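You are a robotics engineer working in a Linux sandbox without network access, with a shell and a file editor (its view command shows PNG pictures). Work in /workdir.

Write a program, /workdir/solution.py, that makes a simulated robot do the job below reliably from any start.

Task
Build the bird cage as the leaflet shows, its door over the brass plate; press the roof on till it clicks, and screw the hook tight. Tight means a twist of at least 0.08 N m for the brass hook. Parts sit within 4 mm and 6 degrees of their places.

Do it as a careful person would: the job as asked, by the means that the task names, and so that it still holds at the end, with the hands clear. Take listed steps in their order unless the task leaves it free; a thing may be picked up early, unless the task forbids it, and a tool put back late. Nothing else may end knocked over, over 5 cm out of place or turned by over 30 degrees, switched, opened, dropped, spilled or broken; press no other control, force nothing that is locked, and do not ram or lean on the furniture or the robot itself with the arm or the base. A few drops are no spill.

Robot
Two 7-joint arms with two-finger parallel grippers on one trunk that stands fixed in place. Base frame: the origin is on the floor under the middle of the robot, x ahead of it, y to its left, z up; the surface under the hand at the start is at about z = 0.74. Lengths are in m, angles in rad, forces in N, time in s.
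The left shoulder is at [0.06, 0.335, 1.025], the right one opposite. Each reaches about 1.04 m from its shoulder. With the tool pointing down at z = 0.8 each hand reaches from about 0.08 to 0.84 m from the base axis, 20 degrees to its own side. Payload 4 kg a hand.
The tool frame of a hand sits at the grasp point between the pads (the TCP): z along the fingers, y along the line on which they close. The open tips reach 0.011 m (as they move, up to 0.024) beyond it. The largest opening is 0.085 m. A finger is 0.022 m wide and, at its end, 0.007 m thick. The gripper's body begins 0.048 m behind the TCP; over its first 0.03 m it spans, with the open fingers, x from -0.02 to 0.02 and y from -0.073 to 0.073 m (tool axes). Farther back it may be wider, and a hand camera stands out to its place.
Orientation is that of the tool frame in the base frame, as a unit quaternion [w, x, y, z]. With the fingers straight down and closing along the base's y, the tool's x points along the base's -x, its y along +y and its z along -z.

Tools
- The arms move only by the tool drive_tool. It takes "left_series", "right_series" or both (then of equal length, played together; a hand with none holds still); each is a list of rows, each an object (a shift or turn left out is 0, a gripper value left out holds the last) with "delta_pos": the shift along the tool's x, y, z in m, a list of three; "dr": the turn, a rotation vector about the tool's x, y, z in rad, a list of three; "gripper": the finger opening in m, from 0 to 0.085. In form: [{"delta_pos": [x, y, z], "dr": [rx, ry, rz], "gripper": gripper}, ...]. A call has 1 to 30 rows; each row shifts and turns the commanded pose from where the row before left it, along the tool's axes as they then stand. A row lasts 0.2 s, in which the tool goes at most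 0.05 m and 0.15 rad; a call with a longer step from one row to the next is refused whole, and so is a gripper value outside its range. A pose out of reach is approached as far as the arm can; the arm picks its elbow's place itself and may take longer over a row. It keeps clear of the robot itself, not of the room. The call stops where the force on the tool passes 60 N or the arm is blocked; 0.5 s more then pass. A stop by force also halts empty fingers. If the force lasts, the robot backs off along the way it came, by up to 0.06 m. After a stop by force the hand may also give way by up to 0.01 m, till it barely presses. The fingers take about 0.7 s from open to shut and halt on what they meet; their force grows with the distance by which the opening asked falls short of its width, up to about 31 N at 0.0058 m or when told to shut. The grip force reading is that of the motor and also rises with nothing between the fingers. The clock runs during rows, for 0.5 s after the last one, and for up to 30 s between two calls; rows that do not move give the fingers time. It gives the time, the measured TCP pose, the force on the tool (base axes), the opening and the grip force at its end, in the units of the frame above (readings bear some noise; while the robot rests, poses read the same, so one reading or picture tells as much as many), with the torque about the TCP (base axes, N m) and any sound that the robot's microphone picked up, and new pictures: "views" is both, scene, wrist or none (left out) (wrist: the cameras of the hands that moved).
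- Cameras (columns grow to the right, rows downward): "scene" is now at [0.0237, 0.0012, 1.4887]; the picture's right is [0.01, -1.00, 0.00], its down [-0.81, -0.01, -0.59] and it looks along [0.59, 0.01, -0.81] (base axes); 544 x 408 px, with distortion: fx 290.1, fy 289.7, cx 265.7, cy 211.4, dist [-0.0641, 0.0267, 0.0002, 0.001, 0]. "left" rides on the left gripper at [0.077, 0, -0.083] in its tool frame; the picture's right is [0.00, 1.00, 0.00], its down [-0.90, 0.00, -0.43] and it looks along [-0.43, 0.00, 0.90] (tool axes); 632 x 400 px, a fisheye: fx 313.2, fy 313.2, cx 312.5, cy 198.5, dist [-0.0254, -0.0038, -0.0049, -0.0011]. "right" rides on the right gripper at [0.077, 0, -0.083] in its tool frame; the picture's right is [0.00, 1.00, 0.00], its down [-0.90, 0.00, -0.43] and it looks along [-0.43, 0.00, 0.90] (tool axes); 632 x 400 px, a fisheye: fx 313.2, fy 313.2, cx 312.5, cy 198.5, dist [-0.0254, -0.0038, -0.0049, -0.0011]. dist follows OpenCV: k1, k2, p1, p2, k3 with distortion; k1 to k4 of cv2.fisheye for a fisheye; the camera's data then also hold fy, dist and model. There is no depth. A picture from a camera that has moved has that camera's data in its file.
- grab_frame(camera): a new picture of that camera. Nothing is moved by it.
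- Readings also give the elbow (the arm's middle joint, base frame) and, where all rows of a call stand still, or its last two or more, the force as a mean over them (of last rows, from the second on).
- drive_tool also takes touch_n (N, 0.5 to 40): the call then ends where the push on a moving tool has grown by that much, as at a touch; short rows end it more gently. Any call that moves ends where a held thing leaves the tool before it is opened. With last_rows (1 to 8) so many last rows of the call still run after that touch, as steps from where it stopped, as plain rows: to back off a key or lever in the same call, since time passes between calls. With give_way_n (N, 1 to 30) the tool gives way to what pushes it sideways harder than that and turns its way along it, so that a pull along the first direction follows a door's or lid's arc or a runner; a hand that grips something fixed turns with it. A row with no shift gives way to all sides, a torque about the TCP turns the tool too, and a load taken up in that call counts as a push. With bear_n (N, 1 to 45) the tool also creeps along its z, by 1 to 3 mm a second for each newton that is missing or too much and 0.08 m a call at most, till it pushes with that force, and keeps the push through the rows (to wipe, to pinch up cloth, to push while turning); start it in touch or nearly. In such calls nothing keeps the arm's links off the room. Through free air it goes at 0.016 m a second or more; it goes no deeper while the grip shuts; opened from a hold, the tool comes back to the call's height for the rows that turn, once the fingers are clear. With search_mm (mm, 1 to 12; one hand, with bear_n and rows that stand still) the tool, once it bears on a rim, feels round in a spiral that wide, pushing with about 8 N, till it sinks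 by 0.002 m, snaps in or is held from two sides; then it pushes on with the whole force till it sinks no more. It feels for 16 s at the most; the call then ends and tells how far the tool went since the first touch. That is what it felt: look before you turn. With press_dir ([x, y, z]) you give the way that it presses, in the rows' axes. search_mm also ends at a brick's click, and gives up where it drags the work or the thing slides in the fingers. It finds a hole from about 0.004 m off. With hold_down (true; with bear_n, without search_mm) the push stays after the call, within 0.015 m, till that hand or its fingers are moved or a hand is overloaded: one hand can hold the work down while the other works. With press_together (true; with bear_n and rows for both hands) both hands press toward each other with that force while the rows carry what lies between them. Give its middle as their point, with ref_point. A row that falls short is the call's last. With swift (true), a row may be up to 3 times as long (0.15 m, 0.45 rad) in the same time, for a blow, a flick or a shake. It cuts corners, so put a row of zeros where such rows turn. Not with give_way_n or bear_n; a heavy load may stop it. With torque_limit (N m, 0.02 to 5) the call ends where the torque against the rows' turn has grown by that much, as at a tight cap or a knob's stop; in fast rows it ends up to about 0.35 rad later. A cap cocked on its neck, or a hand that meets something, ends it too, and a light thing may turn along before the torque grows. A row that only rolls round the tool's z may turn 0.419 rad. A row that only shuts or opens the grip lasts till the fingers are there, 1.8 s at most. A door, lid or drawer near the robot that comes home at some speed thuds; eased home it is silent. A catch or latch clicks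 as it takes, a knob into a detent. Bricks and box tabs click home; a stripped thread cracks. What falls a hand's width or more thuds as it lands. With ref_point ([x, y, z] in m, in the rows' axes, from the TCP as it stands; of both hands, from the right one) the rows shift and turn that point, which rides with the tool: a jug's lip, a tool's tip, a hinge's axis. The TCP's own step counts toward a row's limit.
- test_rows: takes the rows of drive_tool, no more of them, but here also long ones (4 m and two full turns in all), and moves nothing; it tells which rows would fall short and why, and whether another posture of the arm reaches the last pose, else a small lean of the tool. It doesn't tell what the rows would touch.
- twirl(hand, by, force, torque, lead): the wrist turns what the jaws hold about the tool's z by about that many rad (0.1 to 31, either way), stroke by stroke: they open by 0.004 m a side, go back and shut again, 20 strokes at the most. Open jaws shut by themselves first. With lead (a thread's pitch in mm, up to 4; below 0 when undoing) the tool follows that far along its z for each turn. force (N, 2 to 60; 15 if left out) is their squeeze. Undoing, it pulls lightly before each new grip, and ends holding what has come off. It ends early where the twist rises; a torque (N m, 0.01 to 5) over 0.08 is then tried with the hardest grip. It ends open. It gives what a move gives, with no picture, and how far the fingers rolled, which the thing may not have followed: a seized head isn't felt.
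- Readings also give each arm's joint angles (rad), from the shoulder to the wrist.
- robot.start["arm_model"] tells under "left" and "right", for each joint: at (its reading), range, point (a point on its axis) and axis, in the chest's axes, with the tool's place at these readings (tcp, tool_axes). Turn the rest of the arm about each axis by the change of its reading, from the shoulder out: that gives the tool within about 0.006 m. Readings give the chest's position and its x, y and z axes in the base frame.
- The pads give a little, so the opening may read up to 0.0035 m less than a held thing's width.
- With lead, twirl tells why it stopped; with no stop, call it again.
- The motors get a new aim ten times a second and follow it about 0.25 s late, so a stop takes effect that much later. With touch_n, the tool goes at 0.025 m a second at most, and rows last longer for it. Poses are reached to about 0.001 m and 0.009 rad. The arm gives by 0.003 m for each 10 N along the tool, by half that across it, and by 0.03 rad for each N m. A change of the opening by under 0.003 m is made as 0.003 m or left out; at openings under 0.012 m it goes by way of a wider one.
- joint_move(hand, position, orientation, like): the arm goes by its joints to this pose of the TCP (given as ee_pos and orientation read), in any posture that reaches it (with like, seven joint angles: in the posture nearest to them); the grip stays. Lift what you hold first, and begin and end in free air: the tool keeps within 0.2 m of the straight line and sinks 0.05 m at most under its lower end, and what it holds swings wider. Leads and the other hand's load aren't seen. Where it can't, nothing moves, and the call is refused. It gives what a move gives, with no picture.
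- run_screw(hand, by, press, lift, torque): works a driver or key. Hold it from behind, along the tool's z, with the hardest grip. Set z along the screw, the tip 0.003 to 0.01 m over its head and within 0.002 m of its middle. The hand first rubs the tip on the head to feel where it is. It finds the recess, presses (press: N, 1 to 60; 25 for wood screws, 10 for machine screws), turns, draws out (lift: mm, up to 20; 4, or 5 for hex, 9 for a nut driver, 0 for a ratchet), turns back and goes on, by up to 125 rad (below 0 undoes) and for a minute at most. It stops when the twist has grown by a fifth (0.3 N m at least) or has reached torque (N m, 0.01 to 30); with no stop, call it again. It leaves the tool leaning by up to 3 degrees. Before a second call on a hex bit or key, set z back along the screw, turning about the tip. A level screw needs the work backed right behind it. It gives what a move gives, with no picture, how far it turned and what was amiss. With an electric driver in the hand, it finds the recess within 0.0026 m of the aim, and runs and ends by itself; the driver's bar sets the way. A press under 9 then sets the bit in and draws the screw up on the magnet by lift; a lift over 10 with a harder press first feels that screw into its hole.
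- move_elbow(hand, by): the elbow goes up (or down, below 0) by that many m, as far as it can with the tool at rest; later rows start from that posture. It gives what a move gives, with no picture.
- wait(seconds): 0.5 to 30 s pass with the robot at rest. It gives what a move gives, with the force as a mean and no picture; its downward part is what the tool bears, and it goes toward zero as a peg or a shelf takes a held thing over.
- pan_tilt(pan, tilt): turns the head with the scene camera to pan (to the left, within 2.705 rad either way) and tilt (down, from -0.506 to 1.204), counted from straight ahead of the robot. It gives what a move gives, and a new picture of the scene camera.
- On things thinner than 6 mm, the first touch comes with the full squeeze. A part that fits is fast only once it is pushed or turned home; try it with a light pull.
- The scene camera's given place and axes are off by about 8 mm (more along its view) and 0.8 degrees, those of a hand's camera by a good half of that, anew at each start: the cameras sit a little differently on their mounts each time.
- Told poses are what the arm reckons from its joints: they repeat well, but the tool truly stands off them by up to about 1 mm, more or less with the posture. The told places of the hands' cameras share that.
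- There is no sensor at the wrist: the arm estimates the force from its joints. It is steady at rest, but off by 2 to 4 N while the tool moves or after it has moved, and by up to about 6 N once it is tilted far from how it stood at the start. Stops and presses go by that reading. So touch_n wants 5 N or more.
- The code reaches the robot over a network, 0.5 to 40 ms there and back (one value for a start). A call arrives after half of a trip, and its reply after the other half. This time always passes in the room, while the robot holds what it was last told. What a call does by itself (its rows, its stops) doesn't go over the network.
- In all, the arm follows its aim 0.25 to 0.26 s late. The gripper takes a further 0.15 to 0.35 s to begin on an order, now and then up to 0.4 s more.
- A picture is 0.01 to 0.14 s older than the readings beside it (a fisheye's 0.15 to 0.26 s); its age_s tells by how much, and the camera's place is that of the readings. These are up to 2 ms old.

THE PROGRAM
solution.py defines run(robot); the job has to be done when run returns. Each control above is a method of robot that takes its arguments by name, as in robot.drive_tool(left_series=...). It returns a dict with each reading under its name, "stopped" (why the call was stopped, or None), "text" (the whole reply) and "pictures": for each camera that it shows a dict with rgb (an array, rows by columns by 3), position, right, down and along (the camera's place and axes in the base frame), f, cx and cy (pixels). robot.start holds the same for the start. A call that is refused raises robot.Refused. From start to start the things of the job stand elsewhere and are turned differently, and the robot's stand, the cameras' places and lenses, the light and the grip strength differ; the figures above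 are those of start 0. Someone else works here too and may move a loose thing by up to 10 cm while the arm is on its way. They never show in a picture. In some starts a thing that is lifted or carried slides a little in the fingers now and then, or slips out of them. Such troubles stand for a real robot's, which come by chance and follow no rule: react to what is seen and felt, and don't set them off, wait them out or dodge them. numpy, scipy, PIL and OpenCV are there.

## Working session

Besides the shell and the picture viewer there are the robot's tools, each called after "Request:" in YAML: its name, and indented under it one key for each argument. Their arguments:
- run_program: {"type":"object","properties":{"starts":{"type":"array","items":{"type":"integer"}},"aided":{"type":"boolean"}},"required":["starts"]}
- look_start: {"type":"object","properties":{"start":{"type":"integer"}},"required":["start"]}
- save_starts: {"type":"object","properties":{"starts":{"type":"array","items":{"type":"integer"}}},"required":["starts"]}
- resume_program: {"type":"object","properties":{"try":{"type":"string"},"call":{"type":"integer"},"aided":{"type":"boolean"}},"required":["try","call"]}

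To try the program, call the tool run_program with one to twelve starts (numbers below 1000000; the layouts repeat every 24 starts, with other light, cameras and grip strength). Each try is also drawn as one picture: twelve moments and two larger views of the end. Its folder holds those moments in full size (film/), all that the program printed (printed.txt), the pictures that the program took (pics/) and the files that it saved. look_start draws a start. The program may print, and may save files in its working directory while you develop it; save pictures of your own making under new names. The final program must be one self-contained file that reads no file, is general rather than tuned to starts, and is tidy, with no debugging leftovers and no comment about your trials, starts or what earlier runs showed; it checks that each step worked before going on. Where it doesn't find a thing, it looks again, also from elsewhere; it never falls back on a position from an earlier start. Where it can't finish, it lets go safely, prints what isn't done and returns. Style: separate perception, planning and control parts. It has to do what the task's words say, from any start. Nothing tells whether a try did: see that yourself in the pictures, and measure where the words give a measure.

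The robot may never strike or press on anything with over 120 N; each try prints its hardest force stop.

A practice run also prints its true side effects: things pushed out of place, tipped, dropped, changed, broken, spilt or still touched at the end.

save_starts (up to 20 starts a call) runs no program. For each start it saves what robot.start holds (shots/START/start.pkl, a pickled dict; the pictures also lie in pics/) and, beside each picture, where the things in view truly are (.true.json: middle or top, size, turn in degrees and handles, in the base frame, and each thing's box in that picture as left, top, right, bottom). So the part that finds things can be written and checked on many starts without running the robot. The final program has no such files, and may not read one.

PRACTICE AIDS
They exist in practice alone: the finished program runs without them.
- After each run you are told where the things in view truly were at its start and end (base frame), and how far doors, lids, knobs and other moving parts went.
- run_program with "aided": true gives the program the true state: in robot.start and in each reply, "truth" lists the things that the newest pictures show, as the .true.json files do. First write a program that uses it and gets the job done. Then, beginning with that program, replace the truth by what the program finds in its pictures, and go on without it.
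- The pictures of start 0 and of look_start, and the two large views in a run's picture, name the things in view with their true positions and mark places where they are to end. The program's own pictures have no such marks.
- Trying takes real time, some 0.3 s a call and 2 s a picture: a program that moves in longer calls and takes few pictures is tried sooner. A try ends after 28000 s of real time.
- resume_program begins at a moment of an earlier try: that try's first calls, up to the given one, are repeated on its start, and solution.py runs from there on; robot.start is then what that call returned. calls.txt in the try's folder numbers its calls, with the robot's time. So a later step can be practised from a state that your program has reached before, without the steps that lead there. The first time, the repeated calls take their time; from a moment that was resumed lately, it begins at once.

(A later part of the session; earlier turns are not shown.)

View /workdir/runs/014_start0/film.png

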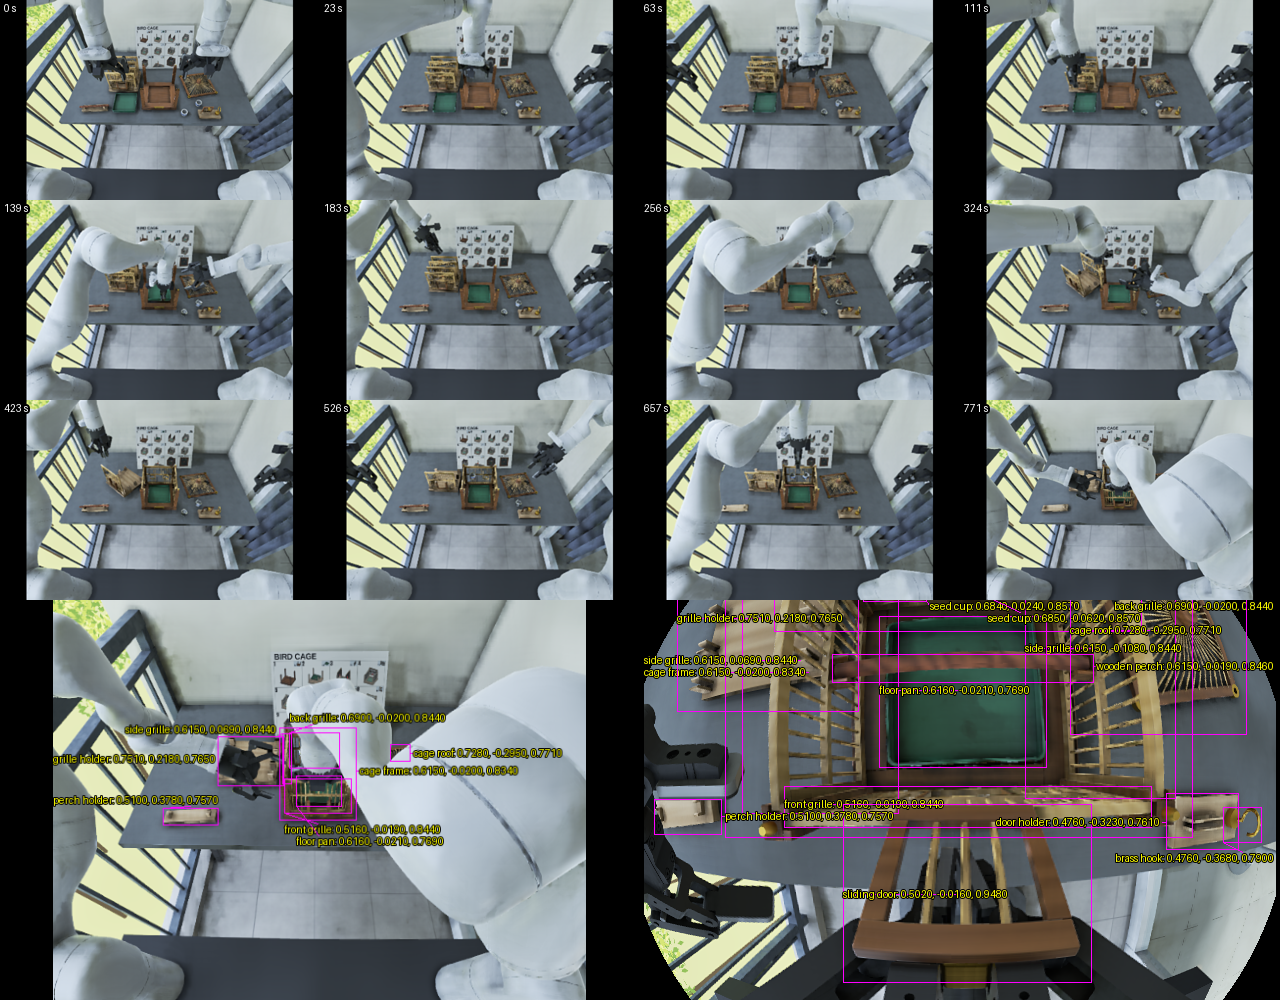

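```bash
cd /workdir && ls . dev src runs && wc -l src/*.py
```

```text
.:
dev
pics
runs
shots
solution.py
src
start0
tab.py

dev:
aid.py
ba.py
build.py
c1.py
c2.py
cal0.pkl
cams0.pkl
debug.py
e1.py
e2.py
e3.py
e4.py
e5.py
e6.py
e7.py
e8.py
ed.py
f1.py
f10.py
f2.py
f3.py
f4.py
f5.py
f6.py
f7.py
f8.py
f9.py
kin.py
lg.sh
lib.py
meas.py
ov.py
p1.py
p2.py
truth.py
view.py
x2.py
xlib.py

runs:
002_start1
003_start0
004_start0
005_start0
006_start0
007_start0
008_start0
009_start0
010_start0
011_start0
012_start0
013_start0
014_start0

src:
00_head.py
10_models.py
20_vision.py
30_scene.py
40_reach.py
50_plans.py
60_arm.py
70_job.py
   97 src/00_head.py
  252 src/10_models.py
  311 src/20_vision.py
   92 src/30_scene.py
   95 src/40_reach.py
  257 src/50_plans.py
   94 src/60_arm.py
  267 src/70_job.py
 1465 total
```

```bash
cd /workdir && cat src/00_head.py src/10_models.py
```

```text
"""Builds the bird cage in the leaflet's order with two arms.

The file has four parts:
  models      the measured shapes of the kit's parts, the hand and the room
  perception  finds parts in the pictures and fits their poses to the edges seen
  planning    arm postures, grips and the place to which the grille rack is drawn
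  control     arm moves, and the assembly steps with their checks

Poses are 4 x 4 matrices in the base frame, in metres. Shapes are written in millimetres.
"""
import itertools
import math
from collections import namedtuple
from functools import cached_property, lru_cache

import cv2
import numpy as np
from scipy.ndimage import gaussian_filter1d
from scipy.spatial.transform import Rotation

MM = 0.001
DEG = math.pi / 180
TABLE_Z = 0.74
UP = np.array([0.0, 0.0, 1.0])


def shift(x=0.0, y=0.0, z=0.0):
    pose = np.eye(4)
    pose[:3, 3] = x, y, z
    return pose


def turn(axis, degrees):
    i, j = {"x": (1, 2), "y": (2, 0), "z": (0, 1)}[axis]
    pose = np.eye(4)
    pose[i, i] = pose[j, j] = math.cos(degrees * DEG)
    pose[j, i] = math.sin(degrees * DEG)
    pose[i, j] = -pose[j, i]
    return pose


def twist(six):
    """The pose of a shift and a rotation vector."""
    pose = shift(*six[:3])
    pose[:3, :3] = Rotation.from_rotvec(six[3:]).as_matrix()
    return pose


def untwist(pose):
    return np.r_[pose[:3, 3], Rotation.from_matrix(pose[:3, :3]).as_rotvec()]


def inverse(pose):
    result = np.eye(4)
    result[:3, :3] = pose[:3, :3].T
    result[:3, 3] = -pose[:3, :3].T @ pose[:3, 3]
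    return result


def apply(pose, points):
    return np.asarray(points) @ pose[:3, :3].T + pose[:3, 3]


def unit(vectors):
    return vectors / (np.linalg.norm(vectors, axis=-1, keepdims=True) + 1e-12)


def raised(pose, height):
    return shift(z=height) @ pose


def yaw_of(pose):
    return math.atan2(pose[1, 0], pose[0, 0]) / DEG


def tilt_of(pose):
    return math.acos(min(1.0, pose[2, 2])) / DEG


def upright(x, y, z, yaw):
    return shift(x, y, z) @ turn("z", yaw)


def levelled(pose):
    return upright(*pose[:3, 3], yaw_of(pose))


def gap(a, b):
    """Distance (m) and angle (degrees) between two poses."""
    six = untwist(inverse(a) @ b)
    return np.linalg.norm(six[:3]), np.linalg.norm(six[3:]) / DEG


def blend(a, b, share):
    return a @ twist(untwist(inverse(a) @ b) * share)


# ======================================================================================
# Models
# ======================================================================================

# Colour of each material against the table's grey: log brightness, log(R/B), log(G/R),
# then the spread of each.
MATERIALS = {
    "table": (0.0, 0.02, 0.0, 0.6, 0.14, 0.08),
    "wood": (-0.25, 0.73, -0.38, 0.7, 0.26, 0.12),
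    "bamboo": (0.2, 0.62, -0.22, 0.6, 0.20, 0.08),
    "pine": (0.0, 0.44, -0.19, 0.6, 0.16, 0.08),
    "brass": (0.25, 1.05, -0.26, 0.6, 0.32, 0.10),
    "green": (-0.25, -0.19, 0.36, 0.7, 0.16, 0.16),
    "china": (0.6, 0.0, 0.0, 0.45, 0.16, 0.09),
    "blue": (0.0, -0.4, 0.08, 0.7, 0.4, 0.15),
    "rubber": (-0.6, 0.05, -0.02, 0.6, 0.2, 0.12),
    "steel": (0.25, 0.0, 0.0, 0.6, 0.2, 0.12),
    "hollow": (-0.4, 0.1, -0.03, 0.9, 0.5, 0.25),
    "unknown": (0.0, 0.0, 0.0, 3.0, 3.0, 3.0),
    "hand": (0.0, 0.0, 0.0, 3.0, 3.0, 3.0),
}
MATERIAL = {name: index for index, name in enumerate(MATERIALS)}
COLOURS = np.array(list(MATERIALS.values()), np.float32)

Solid = namedtuple("Solid", "pose half round material traced")


def box(material, x, y, z, traced=True):
    spans = np.array([x, y, z], float) * MM
    return Solid(shift(*spans.mean(1)), abs(spans[:, 1] - spans[:, 0]) / 2, False, material, traced)


def rod(material, start, end, diameter, traced=True):
    start, end = np.array(start, float) * MM, np.array(end, float) * MM
    pose = shift(*(start + end) / 2)
    pose[:3, :3] = Rotation.align_vectors([end - start], [UP])[0].as_matrix()
    half = np.array([diameter * MM, diameter * MM, np.linalg.norm(end - start)]) / 2
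    return Solid(pose, half, True, material, traced)


def disc(material, diameter, z, at=(0, 0), traced=True):
    return rod(material, (*at, z[0]), (*at, z[1]), diameter, traced)


def wire(material, points, diameter):
    return [rod(material, a, b, diameter) for a, b in zip(points, points[1:])]


def copies(solids, yaws):
    return [s._replace(pose=turn("z", yaw) @ s.pose) for yaw in yaws for s in solids]


def both(span):
    return [span, (-span[1], -span[0])]


class Shape:
    """A rigid thing made of boxes and cylinders, with points along its edges."""

    def __init__(self, solids, spacing=4.0):
        self.solids, self.spacing = solids, spacing
        self.axes = np.array([s.pose[:3, :3] for s in solids])
        self.centres = np.array([s.pose[:3, 3] for s in solids])
        self.halves = np.array([s.half for s in solids])
        self.round = np.array([s.round for s in solids])
        self.materials = np.array([MATERIAL[s.material] for s in solids])
        extent = np.einsum("mij,mj->mi", abs(self.axes), self.halves)
        self.low, self.high = (self.centres - extent).min(0), (self.centres + extent).max(0)

    @cached_property
    def creases(self):
        return [edge for solid in self.solids if solid.traced for edge in self._creases(solid)]

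    @cached_property
    def cloud(self):
        """Points all over the shape, for judging clearances."""
        points = [edge[0] for solid in self.solids for edge in self._creases(solid)]
        points += [s.pose[:3, 3] + np.outer(self._along(s.half[2]), s.pose[:3, 2]) for s in self.solids if s.round]
        points = np.vstack(points)
        return points[np.unique(np.floor(points / (6 * MM)), axis=0, return_index=True)[1]]

    def _along(self, half):
        count = int(2 * half / (self.spacing * MM))
        return ((np.arange(count) + 0.5) * 2 / max(count, 1) - 1) * max(half - MM, 0)

    def _creases(self, solid):
        axes = solid.pose[:3, :3]
        if solid.round:
            if solid.half[0] > 4 * MM:
                count = int(2 * math.pi * solid.half[0] / (self.spacing * MM)) + 4
                angle = np.arange(count) * 2 * math.pi / count
                out = np.c_[np.cos(angle), np.sin(angle), np.zeros(count)]
                for end in (-1, 1):
                    points = (out + end * UP) * solid.half
                    yield apply(solid.pose, points), np.cross(UP, out) @ axes.T
            return
        for i in range(3):
            steps = self._along(solid.half[i])
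            for signs in itertools.product((-1, 1), repeat=2):
                points = np.tile((signs[:i] + (0,) + signs[i:]) * solid.half, (len(steps), 1))
                points[:, i] = steps
                yield apply(solid.pose, points), np.tile(axes[:, i], (len(steps), 1))

    def distance(self, points, limit=0.03):
        """The distance to the nearest of the points, up to a limit; below 0 inside."""
        points = points[((points > self.low - limit) & (points < self.high + limit)).all(1)]
        local = abs((points - self.centres[:, None]) @ self.axes)
        local[self.round, :, 0] = np.hypot(local[self.round, :, 0], local[self.round, :, 1])
        local[self.round, :, 1] = -1
        excess = local - self.halves[:, None]
        distances = np.linalg.norm(np.maximum(excess, 0), axis=2) + np.minimum(excess.max(2), 0)
        return distances.min(initial=limit)

    def edges(self, eye):
        """Edge points and their directions, with the outlines of cylinders seen from eye."""
        edges = list(self.creases)
        for solid in self.solids:
            if solid.round and solid.traced:
                axis, centre = solid.pose[:3, 2], solid.pose[:3, 3]
                side = unit(np.cross(axis, centre - eye)) * solid.half[0]
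                line = centre + np.outer(self._along(solid.half[2]), axis)
                edges += [(line + sign * side, np.tile(axis, (len(line), 1))) for sign in (-1, 1)]
        return np.vstack([e[0] for e in edges]), np.vstack([e[1] for e in edges])

    def cast(self, eye, rays):
        """Depth, solid index and face normal of each ray's first hit."""
        start = np.einsum("mji,mj->mi", self.axes, eye - self.centres)[:, None]
        way = rays @ self.axes + 1e-12
        half = self.halves[:, None]
        near = (-np.sign(way) * half - start) / way
        far = (np.sign(way) * half - start) / way
        curved = self.round
        a = (way[curved, :, :2] ** 2).sum(2)
        b = (way[curved, :, :2] * start[curved, :, :2]).sum(2)
        c = (start[curved, :, :2] ** 2).sum(2) - half[curved, :, 0] ** 2
        root = np.sqrt(np.maximum(b * b - a * c, 0))
        near[curved, :, :2] = ((-b - root) / a)[..., None]
        far[curved, :, :2] = ((-b + root) / a)[..., None]
        entry = near.max(2)
        entry[(entry >= far.min(2)) | (entry <= 0)] = np.inf
        first, each = entry.argmin(0), np.arange(len(rays))
        return entry[first, each], first, self.axes[first, :, near[first, each].argmax(1)]


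GROOVE = 95.2 * MM      # from the cage's middle to the plane of a grille
SILL = 30 * MM          # the grilles stand this high in the frame
RECESS = 18 * MM        # and the floor pan this high
POST_TOP = 178.3 * MM
PIN_TOP = 188 * MM
PIN = 97.6              # mm from the middle to a pin or eyelet, along each axis
QUARTERS = (0, 90, 180, 270)

FRAME = Shape(
    [box("wood", (-107.2, 107.2), (-107.2, 107.2), (0, 10)),
     box("wood", (-80, 80), (-80, 80), (10, 18), traced=False),
     box("brass", (-106.8, -100.3), (-30, 30), (15, 28.5))]
    + copies([box("wood", (71.9, 106.2), (-106.2, 71.9), (10, 28)),
              box("wood", (91.4, 104.1), (91.4, 104.1), (28, 178.4)),
              box("wood", (86.4, 91.4), (98.9, 104.1), (28, 178.4)),
              box("wood", (98.9, 104.1), (86.4, 91.4), (28, 178.4)),
              box("wood", (86.4, 91.5), (86.4, 91.5), (28, 178.4)),
              disc("brass", 6.3, (178.4, 188), (PIN, PIN))], QUARTERS), spacing=6)

PAN = Shape([box("green", (-69, 69), (-69, 69), (0, 3), traced=False)]
            + copies([box("green", (67.2, 70), (-63, 63), (0, 21.5))], QUARTERS), spacing=6)

GRILLE_TOP = 148 * MM
BARS = np.arange(-6, 7) * 12.5


def grille(extras, opening=0):
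    """x runs along a grille, y through it and z up from its foot."""
    rails = [box("bamboo", (-90, 90), (-3, 3), (136, 148)),
             box("bamboo", (-81, 81), (-3, 3), (78, 84.5)),
             box("bamboo", (-81, 81), (-3, 3), (0, 10))]
    stiles = [box("bamboo", x, (-3, 3), (0, 136)) for x in both((81, 90))]
    bars = [rod("bamboo", (x, 0, 85 if abs(x) < opening else 10), (x, 0, 136), 3, traced=False)
            for x in BARS]
    return Shape(rails + stiles + bars + extras, spacing=5)


RING = np.array([43.5, 24.5, 82])       # middle of a cup ring on the back grille
RING_ANGLES = np.linspace(0, 2 * math.pi, 17)

SIDE_GRILLE = grille([box("wood", (-11, 11), (3, 17), (64, 68))]
                     + [box("wood", x, (3, 17), (68, 82)) for x in both((7.5, 11))])
BACK_GRILLE = grille([part for side in (-1, 1) for part in wire(
    "brass", [RING * (side, 1, 1) + (18 * math.cos(a), 18 * math.sin(a), 0) for a in RING_ANGLES], 3)])
FRONT_GRILLE = grille([box("wood", (-34, 34), (-13, -3), (12, 16))]
                      + [box("wood", x, (-13, -3), (16, 70)) for x in both((29.7, 34))]
                      + [box("wood", x, (-13, -10), (16, 70)) for x in both((25, 29.7))], opening=28)

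SHELF = 18 * MM         # top of each holder's base plate
SLOTS = np.array([-83.5, -35, 20, 75]) * MM
RACK = Shape([box("pine", (-100, 100), (-100, 100), (0, 18))]
             + [box("pine", x, (slot / MM + y[0], slot / MM + y[1]), (18, 50), traced=False)
                for slot in SLOTS for x in both((75, 92)) for y in both((3.5, 7.5))], spacing=6)

PERCH = Shape([rod("wood", (-90, 0, 0), (90, 0, 0), 12)])
PERCH_HOLDER = Shape([box("pine", (-80, 80), (-22, 22), (0, 18))]
                     + [box("pine", x, y, (18, 34), traced=False) for x in both((55, 66)) for y in both((6.5, 10))])

CUP = Shape([disc("china", 30, (0, 11), traced=False), disc("blue", 37, (11, 27), traced=False),
             disc("china", 37, (27, 31)), disc("hollow", 30, (30, 31.05))], spacing=3)

DOOR = Shape([box("wood", (-29, 29), (-2, 2), (61, 72)), box("wood", (-22, 22), (-2, 2), (0, 8)),
              box("brass", (-6, 6), (-20, -2), (55, 69))]
             + [box("wood", x, (-2, 2), (0, 61)) for x in both((22, 29))]
             + [rod("bamboo", (x, 0, 8), (x, 0, 61), 3, traced=False) for x in (-11, 0, 11)], spacing=3)
DOOR_HOLDER = Shape([box("pine", (-65, 65), (-30, 30), (0, 18))]
                    + [box("pine", (-54, 4), y, (18, 42)) for y in both((3, 7))])

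HOOK = Shape([disc("brass", 26, (0, 14))]
             + wire("brass", [(0, 0, 14), (0, 0, 25)]
                    + [(16 * math.cos(a * DEG), 0, 45 + 16 * math.sin(a * DEG)) for a in range(-60, 211, 30)], 4.5),
             spacing=3)

ROOF = Shape([disc("wood", 39, (30, 35)), disc("wood", 27, (35, 52)), disc("brass", 5.5, (52, 63))]
             + copies([box("wood", (90, 104), (-90, 90), (0, 9)),
                       disc("brass", 21, (0, 10), (PIN, PIN)),
                       disc("hollow", 9, (9, 10.05), (PIN, PIN))]
                      + [rod("bamboo", (17, y / 5, 31), (92, y, 11), 3, traced=False) for y in np.arange(-6, 7) * 14.5],
                      QUARTERS))

TABLE = Shape([box("table", (430, 1120), (-600, 550), (700, 740), traced=False)])


def fingertip(opening):
    """How far the fingertips reach beyond the TCP at this opening."""
    return 0.0108 + math.sqrt(0.0575 ** 2 - (opening / 2 - 0.0057) ** 2) - 0.044


@lru_cache(maxsize=None)
def hand_shape(opening):
    """The gripper, its camera and the wrist, in the tool frame."""
    inner, tip = opening / 2 / MM, fingertip(opening) / MM
    hull = [box("hand", (-20, 20), (-42, 42), (-90, -48)), disc("hand", 78, (-310, -88)),
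            box("hand", (-58, -36), (-15, 15), (-118, -78)), box("hand", (36, 100), (-15, 15), (-120, -78)),
            box("hand", (35, 78), (-47, 47), (-167, -133))]
    pads = []
    for side in (-1, 1):
        knuckle = (0, side * (54 + inner / 4), -59 - 0.6 * inner)
        pads += [box("rubber", (-11, 11), (side * inner, side * (inner + 1.5)), (tip - 37.5, tip))]
        hull += [box("steel", (-11, 11), (side * (inner + 1.5), side * (inner + 7)), (tip - 37.5, tip))]
        hull += [box("hand", (-10, 10), (side * (inner + 7), side * (inner + 13.5)), (tip - 37, tip - 4)),
                 box("hand", (-14, 14), (side * (inner + 1), side * (inner + 29)), (tip - 51, tip - 37)),
                 rod("hand", (0, side * (inner + 24), tip - 43), knuckle, 16),
                 rod("hand", (0, side * 31, -80), np.add(knuckle, (0, side * 8, 0)), 20)]
        hull += [rod("hand", (x, side * (inner + 8), tip - 41), (x, side * 14, -72), 14) for x in (-13, 13)]
    return Shape(pads + [solid._replace(traced=False) for solid in hull], spacing=2)
```

```bash
cd /workdir && cat src/20_vision.py src/30_scene.py
```

```text
# ======================================================================================
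# Perception: pictures, and the fitting of shapes to their edges
# ======================================================================================

# The hand camera as told, in the tool frame.
MOUNT = shift(0.0772, 0, -0.0832) @ turn("y", -25.45) @ turn("z", 90)


def spread(*mm_and_degrees):
    """How far a pose may be off, along and about its own x, y and z; 0 holds it fixed."""
    return np.array(mm_and_degrees, float) * [MM, MM, MM, DEG, DEG, DEG]


ARM_ERROR = spread(0.7, 0.7, 0.7, 0.12, 0.12, 0.12)
MOUNT_ERROR = spread(3.5, 3.5, 6.5, 0.4, 0.4, 0.4)


class Thing:
    """A shape at a pose; the pose is None while it is unknown."""

    def __init__(self, name, shape, pose=None):
        self.name, self.shape, self.pose = name, shape, pose


class Group(Thing):
    """Things that are fitted as one body, about a pose of its own."""

    def __init__(self, members, pose):
        self.members = {member: inverse(pose) @ member.pose for member in members}
        solids = [solid._replace(pose=place @ solid.pose)
                  for member, place in self.members.items() for solid in member.shape.solids]
        super().__init__(members[0].name, Shape(solids, members[0].shape.spacing), pose)

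    def commit(self):
        for member, place in self.members.items():
            member.pose = self.pose @ place


class Camera:
    """What is learnt about one camera: its mounting error and its colour cast."""

    def __init__(self, name):
        self.name = name
        self.pose = np.eye(4)
        self.grey = None


class Picture:
    """One picture. Its pose is the error of the arm that carried the camera."""

    def __init__(self, data, camera, opening=None):
        self.data, self.camera = data, camera
        self.rgb = data["rgb"].astype(np.float32)
        u, _, vt = np.linalg.svd(np.array([data["right"], data["down"], data["along"]]).T)
        self.told = shift(*data["position"])
        self.told[:3, :3] = u @ vt
        self.pose = np.eye(4)
        self.pads = None if opening is None else hand_shape(round(opening, 4))
        self.grey = None

    @property
    def carrier(self):
        return self.told @ self.pose

    @property
    def tool(self):
        return self.carrier @ inverse(MOUNT)

    @property
    def view(self):
        return self.carrier @ self.camera.pose

    def project(self, points):
        """Pixel positions of points, and which of them lie in the picture."""
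        x, y, z = np.moveaxis(apply(inverse(self.view), points), -1, 0)
        data, k = self.data, self.data["dist"]
        radius = np.hypot(x, y) + 1e-12
        angle = np.arctan2(radius, z)
        if data["model"] == "fisheye":
            a2 = np.minimum(angle, 1.2) ** 2
            scale = angle * (1 + a2 * (k[0] + a2 * (k[1] + a2 * (k[2] + a2 * k[3])))) / radius
            u, v = x * scale, y * scale
        else:
            a, b = x / np.maximum(z, 1e-3), y / np.maximum(z, 1e-3)
            r2 = a * a + b * b
            scale = 1 + r2 * (k[0] + r2 * (k[1] + r2 * k[4]))
            u = a * scale + 2 * k[2] * a * b + k[3] * (r2 + 2 * a * a)
            v = b * scale + 2 * k[3] * a * b + k[2] * (r2 + 2 * b * b)
        pixels = np.stack([data["f"] * u + data["cx"], data["fy"] * v + data["cy"]], -1)
        height, width = self.rgb.shape[:2]
        inside = (angle < 1.02) & (pixels > 3).all(-1) & (pixels < (width - 4, height - 4)).all(-1)
        return pixels, inside

    def sample(self, pixels):
        pixels = np.clip(pixels, -10, 2000).astype(np.float32)
        return cv2.remap(self.rgb, pixels, None, cv2.INTER_CUBIC, borderMode=cv2.BORDER_REPLICATE)

    def tones(self, colours):
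        """Colours in the terms of MATERIALS."""
        if self.grey is None:
            self.grey = self._table_grey()
        return raw_tones(colours) - self.grey

    def _table_grey(self):
        x, y = np.meshgrid(np.arange(0.44, 1.0, 0.006), np.arange(-0.58, 0.54, 0.006))
        pixels, inside = self.project(np.dstack([x, y, np.full_like(x, TABLE_Z)]))
        tones = raw_tones(self.sample(pixels))[inside]
        grey = np.array([4.4, -0.15, 0.08], np.float32) if self.camera.grey is None else self.camera.grey
        for width in (0.3, 0.2, 0.12, 0.1):
            alike = abs(tones[:, 1:] - grey[1:]).max(1) < width
            if alike.sum() > 300:
                grey = np.median(tones[alike], 0)
        self.camera.grey = grey
        return grey


def raw_tones(colours):
    r, g, b = np.moveaxis(np.log(np.maximum(colours, 0) + 6), -1, 0)
    return np.stack([0.3 * r + 0.55 * g + 0.15 * b, r - b, g - r], -1)


def likeness(tones, colours):
    """0 to 1: how well tones agree with rows of COLOURS. In shadow, colours say less."""
    off = (tones - colours[..., :3]) / colours[..., 3:]
    shade = np.maximum(-off[..., 0], 0)
    return np.exp(-0.5 * ((off[..., 0] + 0.6 * shade) ** 2 + (off[..., 1:] ** 2).sum(-1) / (1 + 0.7 * shade ** 2)))


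def first_hits(things, eye, rays):
    """Depth, material and face normal of what each ray meets first."""
    depth = np.full(len(rays), 10.0)
    material = np.full(len(rays), MATERIAL["unknown"])
    normal = np.zeros((len(rays), 3))
    for thing in things:
        shape = thing.shape
        start, ways = apply(inverse(thing.pose), eye), rays @ thing.pose[:3, :3] + 1e-12
        a, b = (shape.low - start) / ways, (shape.high - start) / ways
        entry = np.maximum(np.minimum(a, b).max(1), 0)
        near = np.flatnonzero((entry < np.maximum(a, b).min(1)) & (entry < depth))
        if len(near):
            distance, solid, face = shape.cast(start, ways[near])
            hit = distance < depth[near]
            depth[near[hit]] = distance[hit]
            material[near[hit]] = shape.materials[solid[hit]]
            normal[near[hit]] = face[hit] @ thing.pose[:3, :3].T
    return depth, material, normal


class Trace:
    """The edges of one thing that one picture should show, and the evidence across each."""
    STEP = 0.5

    def __init__(self, picture, thing, scenery, reach):
        self.picture, self.thing = picture, thing
        self._select(scenery)
        if len(self.points):
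            self._scan(reach)

    def _select(self, scenery):
        picture, pose = self.picture, self.thing.pose
        eye = picture.view[:3, 3]
        local, tangent = self.thing.shape.edges(apply(inverse(pose), eye))
        points, tangent = apply(pose, local), tangent @ pose[:3, :3].T
        across = np.cross(unit(points - eye), tangent)
        keep = picture.project(points)[1] & (np.linalg.norm(across, axis=1) > 0.25)
        local, points, tangent, across = local[keep], points[keep], tangent[keep], unit(across[keep])
        distance = np.linalg.norm(points - eye, axis=1)
        steps = np.array([-1.8, -0.15, 0.15, 1.8])[:, None, None] / picture.data["f"]
        rays = unit(unit(points - eye) + steps * across).reshape(-1, 3)
        depth, material, normal = (a.reshape(4, len(points), *a.shape[1:]) for a in first_hits(scenery, eye, rays))

        def same_face(i, j):
            return (material[i] == material[j]) & (np.linalg.norm(abs(normal[i]) - abs(normal[j]), axis=1) < 0.3)

        keep = abs(depth[1:3].min(0) - distance) < 1.5 * MM
        keep &= same_face(0, 1) & same_face(2, 3) & ~same_face(1, 2)
        keep &= (material != MATERIAL["hand"]).all(0) & (depth.min(0) > distance - 12 * MM)
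        self.points, self.sides = local[keep], material[1:3, keep]
        self.tangent, self.across = tangent[keep], across[keep]

    def _scan(self, reach):
        picture, points = self.picture, apply(self.thing.pose, self.points)
        self.pixels = picture.project(points)[0]
        along = unit(picture.project(points + 1e-4 * self.tangent)[0] - self.pixels)
        self.normal = along[:, ::-1] * (1, -1)
        side = picture.project(points + 1e-4 * self.across)[0] - self.pixels
        self.normal *= np.sign((self.normal * side).sum(1))[:, None]
        offsets = np.arange(-reach - 2, reach + 2.01, self.STEP)
        lines = self.pixels[:, None] + offsets[:, None] * self.normal[:, None]
        colours = np.mean([picture.sample(lines + k * along[:, None]) for k in (-2, -1, 0, 1, 2)], 0)
        self.offsets = offsets[4:-4]
        slope = np.linalg.norm(colours[:, 2:] - colours[:, :-2], axis=2)
        before, slope, after = slope[:, 2:-4], slope[:, 3:-3], slope[:, 4:-2]
        peak = (slope >= before) & (slope > after)
        self.places = self.offsets + self.STEP * peak * (after - before) / (2 * (2 * slope - before - after) + 1e-6)
        tones = picture.tones(colours)
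        plausible = [0.12 + likeness(tones[:, part], COLOURS[materials][:, None]) ** 0.5
                     for part, materials in zip((slice(1, -7), slice(7, -1)), self.sides)]
        contrast = (slope / (0.14 * colours[:, 4:-4].mean(2) + 6)) ** 2
        self.evidence = peak * contrast / (1 + contrast) * plausible[0] * plausible[1]

    def linearise(self):
        """Where each edge lies across its scan line now, and how that changes as it moves."""
        points = apply(self.thing.pose, self.points)
        moved = points + 1e-5 * np.vstack([np.zeros(3), np.eye(3)])[:, None]
        offsets = ((self.picture.project(moved)[0] - self.pixels) * self.normal).sum(2)
        return points, offsets[0], (offsets[1:] - offsets[0]).T / 1e-5


class Fit:
    """Adjusts the poses of things, cameras and pictures till the shapes' edges meet those seen.

    free maps each of them to its spread; targets are the things whose edges are used.
    """
    NOISE = 1.0     # pixels; more than one edge point's error, as neighbours err alike

    def __init__(self, pictures, targets, scenery, free, fingers=False):
        self.pictures, self.targets, self.free, self.fingers = pictures, targets, free, fingers
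        self.scenery = [t for t in scenery if t not in targets and t.pose is not None] + targets
        self.prior = {item: item.pose for item in free}
        self.scale = np.concatenate(list(free.values()))
        self.state = np.zeros(len(self.scale))
        self.traces, self.found = [], []
        self.information = np.eye(len(self.scale))

    def _set(self, state):
        self.state = state
        for item, six in zip(self.free, (state * self.scale).reshape(-1, 6)):
            item.pose = self.prior[item] @ twist(six)

    def _trace(self, reach):
        self.traces = []
        for picture in self.pictures:
            hand = [] if picture.pads is None else [Thing("pads", picture.pads, picture.tool)]
            for thing in self.targets + (hand if self.fingers else []):
                trace = Trace(picture, thing, self.scenery + hand, reach)
                if len(trace.points):
                    self.traces.append(trace)

    def _linearise(self):
        offsets, rows = [], []
        for trace in self.traces:
            picture, riding = trace.picture, trace.thing not in self.targets
            if riding:
                trace.thing.pose = picture.tool
            points, offset, gradient = trace.linearise()
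            movers = {trace.thing: (trace.thing.pose, 1), picture.camera: (picture.view, -1)}
            if not riding:
                movers[picture] = (picture.carrier, -1)
            block = np.zeros((len(points), len(self.free), 6))
            for index, item in enumerate(self.free):
                if item in movers:
                    pose, sign = movers[item]
                    axes = (pose @ inverse(item.pose) @ self.prior[item])[:3, :3]
                    block[:, index] = sign * np.c_[gradient @ axes, np.cross(points - pose[:3, 3], gradient) @ axes]
            offsets.append(offset)
            rows.append(block.reshape(len(points), -1) * self.scale)
        return np.concatenate(offsets), np.vstack(rows)

    def search(self, reach=14):
        """Draws many poses from the spreads and narrows down on those with most evidence."""
        self._trace(reach)
        if not self.traces:
            return self
        offsets, rows = self._linearise()
        evidence = np.vstack([trace.evidence for trace in self.traces])
        some = slice(None, None, len(rows) // 400 + 1)
        offsets, rows, evidence = offsets[some], rows[some], evidence[some]
        chance = np.random.default_rng(0)
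        draws = self.state + 1.2 * chance.standard_normal((3000, len(self.state))) * (self.scale > 0)
        draws[0] = self.state
        for blur in (reach / 5, reach / 7, reach / 10, 1.0, 0.7):
            smooth = gaussian_filter1d(evidence, blur / Trace.STEP, axis=1, mode="constant")
            smooth = np.log(0.15 + smooth * 2.5 * blur / Trace.STEP)
            smooth = np.pad(smooth - smooth.mean(1, keepdims=True), ((0, 0), (1, 1)))
            bins = np.rint((offsets + (draws - self.state) @ rows.T + reach) / Trace.STEP).astype(int) + 1
            score = smooth[np.arange(len(rows)), np.clip(bins, 0, smooth.shape[1] - 1)].sum(1)
            best = draws[np.argsort(2 * (draws ** 2).sum(1) - score)[:40]]
            steps = best[chance.integers(40, size=1500)] - best[chance.integers(40, size=1500)]
            draws = np.vstack([best, best[chance.integers(40, size=1500)] + steps * chance.random((1500, 1))])
        self._set(best[0])
        return self

    def refine(self, widths=(2.0, 1.5, 1.0)):
        """Least squares on the nearest good edges, taken from ever narrower bands."""
        for band in (widths, (0.8, 0.7, 0.6)):
            self._trace(math.ceil(3 * band[0]))
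            if not self.traces:
                break
            evidence = np.vstack([trace.evidence for trace in self.traces])
            places = np.vstack([trace.places for trace in self.traces])
            for width in np.repeat(band, 2):
                offsets, rows = self._linearise()
                misses = places - offsets[:, None]
                weights = evidence * np.exp(-0.5 * (misses / width) ** 2)
                best = np.arange(len(rows)), weights.argmax(1)
                miss, weight = misses[best], weights[best] / self.NOISE ** 2
                self.information = rows.T @ (rows * weight[:, None]) + np.eye(len(self.state))
                self._set(self.state + np.linalg.solve(self.information, rows.T @ (weight * miss) - self.state))
            hits = (abs(miss) < 1.0) & (evidence[best] > 0.2)
            self.found = np.split(hits, np.cumsum([len(trace.points) for trace in self.traces])[:-1])
        return self

    def support(self, thing, picture=None):
        """The share of a thing's edges against other materials that was found where it should be."""
        hits = [found[trace.sides[0] != trace.sides[1]] for trace, found in zip(self.traces, self.found)
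                if trace.thing is thing and picture in (None, trace.picture)]
        hits = np.concatenate(hits + [np.zeros(5, bool)])
        return hits.mean()


# ======================================================================================
# Perception: the things on the table
# ======================================================================================

ROUGH = spread(7, 7, 0, 0, 0, 4)
FINE = spread(2, 2, 0, 0, 0, 1.2)
GOOD_FIT = 0.4


class Scene:
    """All things of the job, as last seen."""

    def __init__(self):
        self.frame = Thing("cage frame", FRAME)
        self.pan = Thing("floor pan", PAN)
        self.rack = Thing("grille rack", RACK)
        self.front = Thing("front grille", FRONT_GRILLE)
        self.sides = [Thing(f"{which} side grille", SIDE_GRILLE) for which in ("first", "second")]
        self.back = Thing("back grille", BACK_GRILLE)
        self.cups = [Thing(f"{which} seed cup", CUP) for which in ("first", "second")]
        self.perch = Thing("perch", PERCH)
        self.perch_holder = Thing("perch holder", PERCH_HOLDER)
        self.door = Thing("sliding door", DOOR)
        self.door_holder = Thing("door holder", DOOR_HOLDER)
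        self.roof = Thing("roof", ROOF)
        self.hook = Thing("hook", HOOK)
        self.table = Thing("table", TABLE, np.eye(4))
        self.things = [self.frame, self.pan, self.rack, self.front, *self.sides, self.back, *self.cups,
                       self.perch, self.perch_holder, self.door, self.door_holder, self.roof, self.hook]
        self.holders = {self.rack: [self.front, *self.sides, self.back], self.perch_holder: [self.perch],
                        self.door_holder: [self.door, self.hook]}
        self.slack = {self.rack: spread(4, 0.6, 0, 1.2, 0, 0.3), self.perch_holder: spread(4, 0.7, 0, 0, 0, 0.5),
                      self.door_holder: spread(2, 1, 0, 1.5, 0, 2)}

    def company(self, thing):
        """The thing with its holder and all else that is still in that holder."""
        for holder, parts in self.holders.items():
            if thing is holder or thing in parts:
                return [holder] + parts
        return [thing]

    def taken(self, part):
        for parts in self.holders.values():
            if part in parts:
                parts.remove(part)

    def scenery(self, without=()):
        return [thing for thing in self.things + [self.table] if thing not in without]

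    def adjust(self, members, pictures, play, reach=14, enough=GOOD_FIT):
        """Refits things that stand together. Returns whether they were seen there."""
        group = Group(members, members[0].pose)
        free = {group: play, **{picture: ARM_ERROR for picture in pictures}}
        fit = Fit(pictures, [group], self.scenery(members), free).search(reach).refine()
        seen = max(fit.support(group, picture) for picture in pictures) > enough
        if seen:
            group.commit()
        return seen

    def relocate(self, thing, pictures, play):
        """Refits a thing; one in a holder with that holder first. Returns whether it was seen."""
        holder, *parts = self.company(thing)
        if not parts:
            return self.adjust([thing], pictures, play)
        if not self.adjust([holder] + parts, pictures, play, enough=0.6 * GOOD_FIT):
            return False
        seen = {part: self.adjust([part], pictures, self.slack[holder]) for part in parts}
        return seen.get(thing, any(seen.values()))

    def calibrate(self, pictures):
        """Fits the hand cameras' mounting errors: to the finger pads first, then also to the frame."""
        cameras = {picture.camera: MOUNT_ERROR for picture in pictures}
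        for camera in cameras:
            own = [picture for picture in pictures if picture.camera is camera]
            Fit(own, [], [], {camera: MOUNT_ERROR}, fingers=True).search(40).search(24).search(10).refine()
        free = {self.frame: ROUGH, **cameras, **{picture: ARM_ERROR for picture in pictures}}
        Fit(pictures, [self.frame], self.scenery(), {self.frame: ROUGH}).search(14).refine()
        fit = Fit(pictures, [self.frame], self.scenery(), free, fingers=True).refine((3, 2, 1.5)).refine()
        return all(fit.support(self.frame, picture) > GOOD_FIT for picture in pictures)

    def sight(self, load, tool, slip, receivers, pictures, hands):
        """Fits a held part against the things that are to receive it. Returns whether it was seen."""
        held = Group([load], tool)
        free = {held: slip, **{picture: ARM_ERROR for picture in pictures}, **receivers}
        targets = [held] + [thing for thing in {self.frame: None, **receivers}]
        fit = Fit(pictures, targets, self.scenery([load]) + hands, free).search().refine()
        seen = max(fit.support(held, picture) for picture in pictures) > GOOD_FIT
        if seen:
            held.commit()
        return seen
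```

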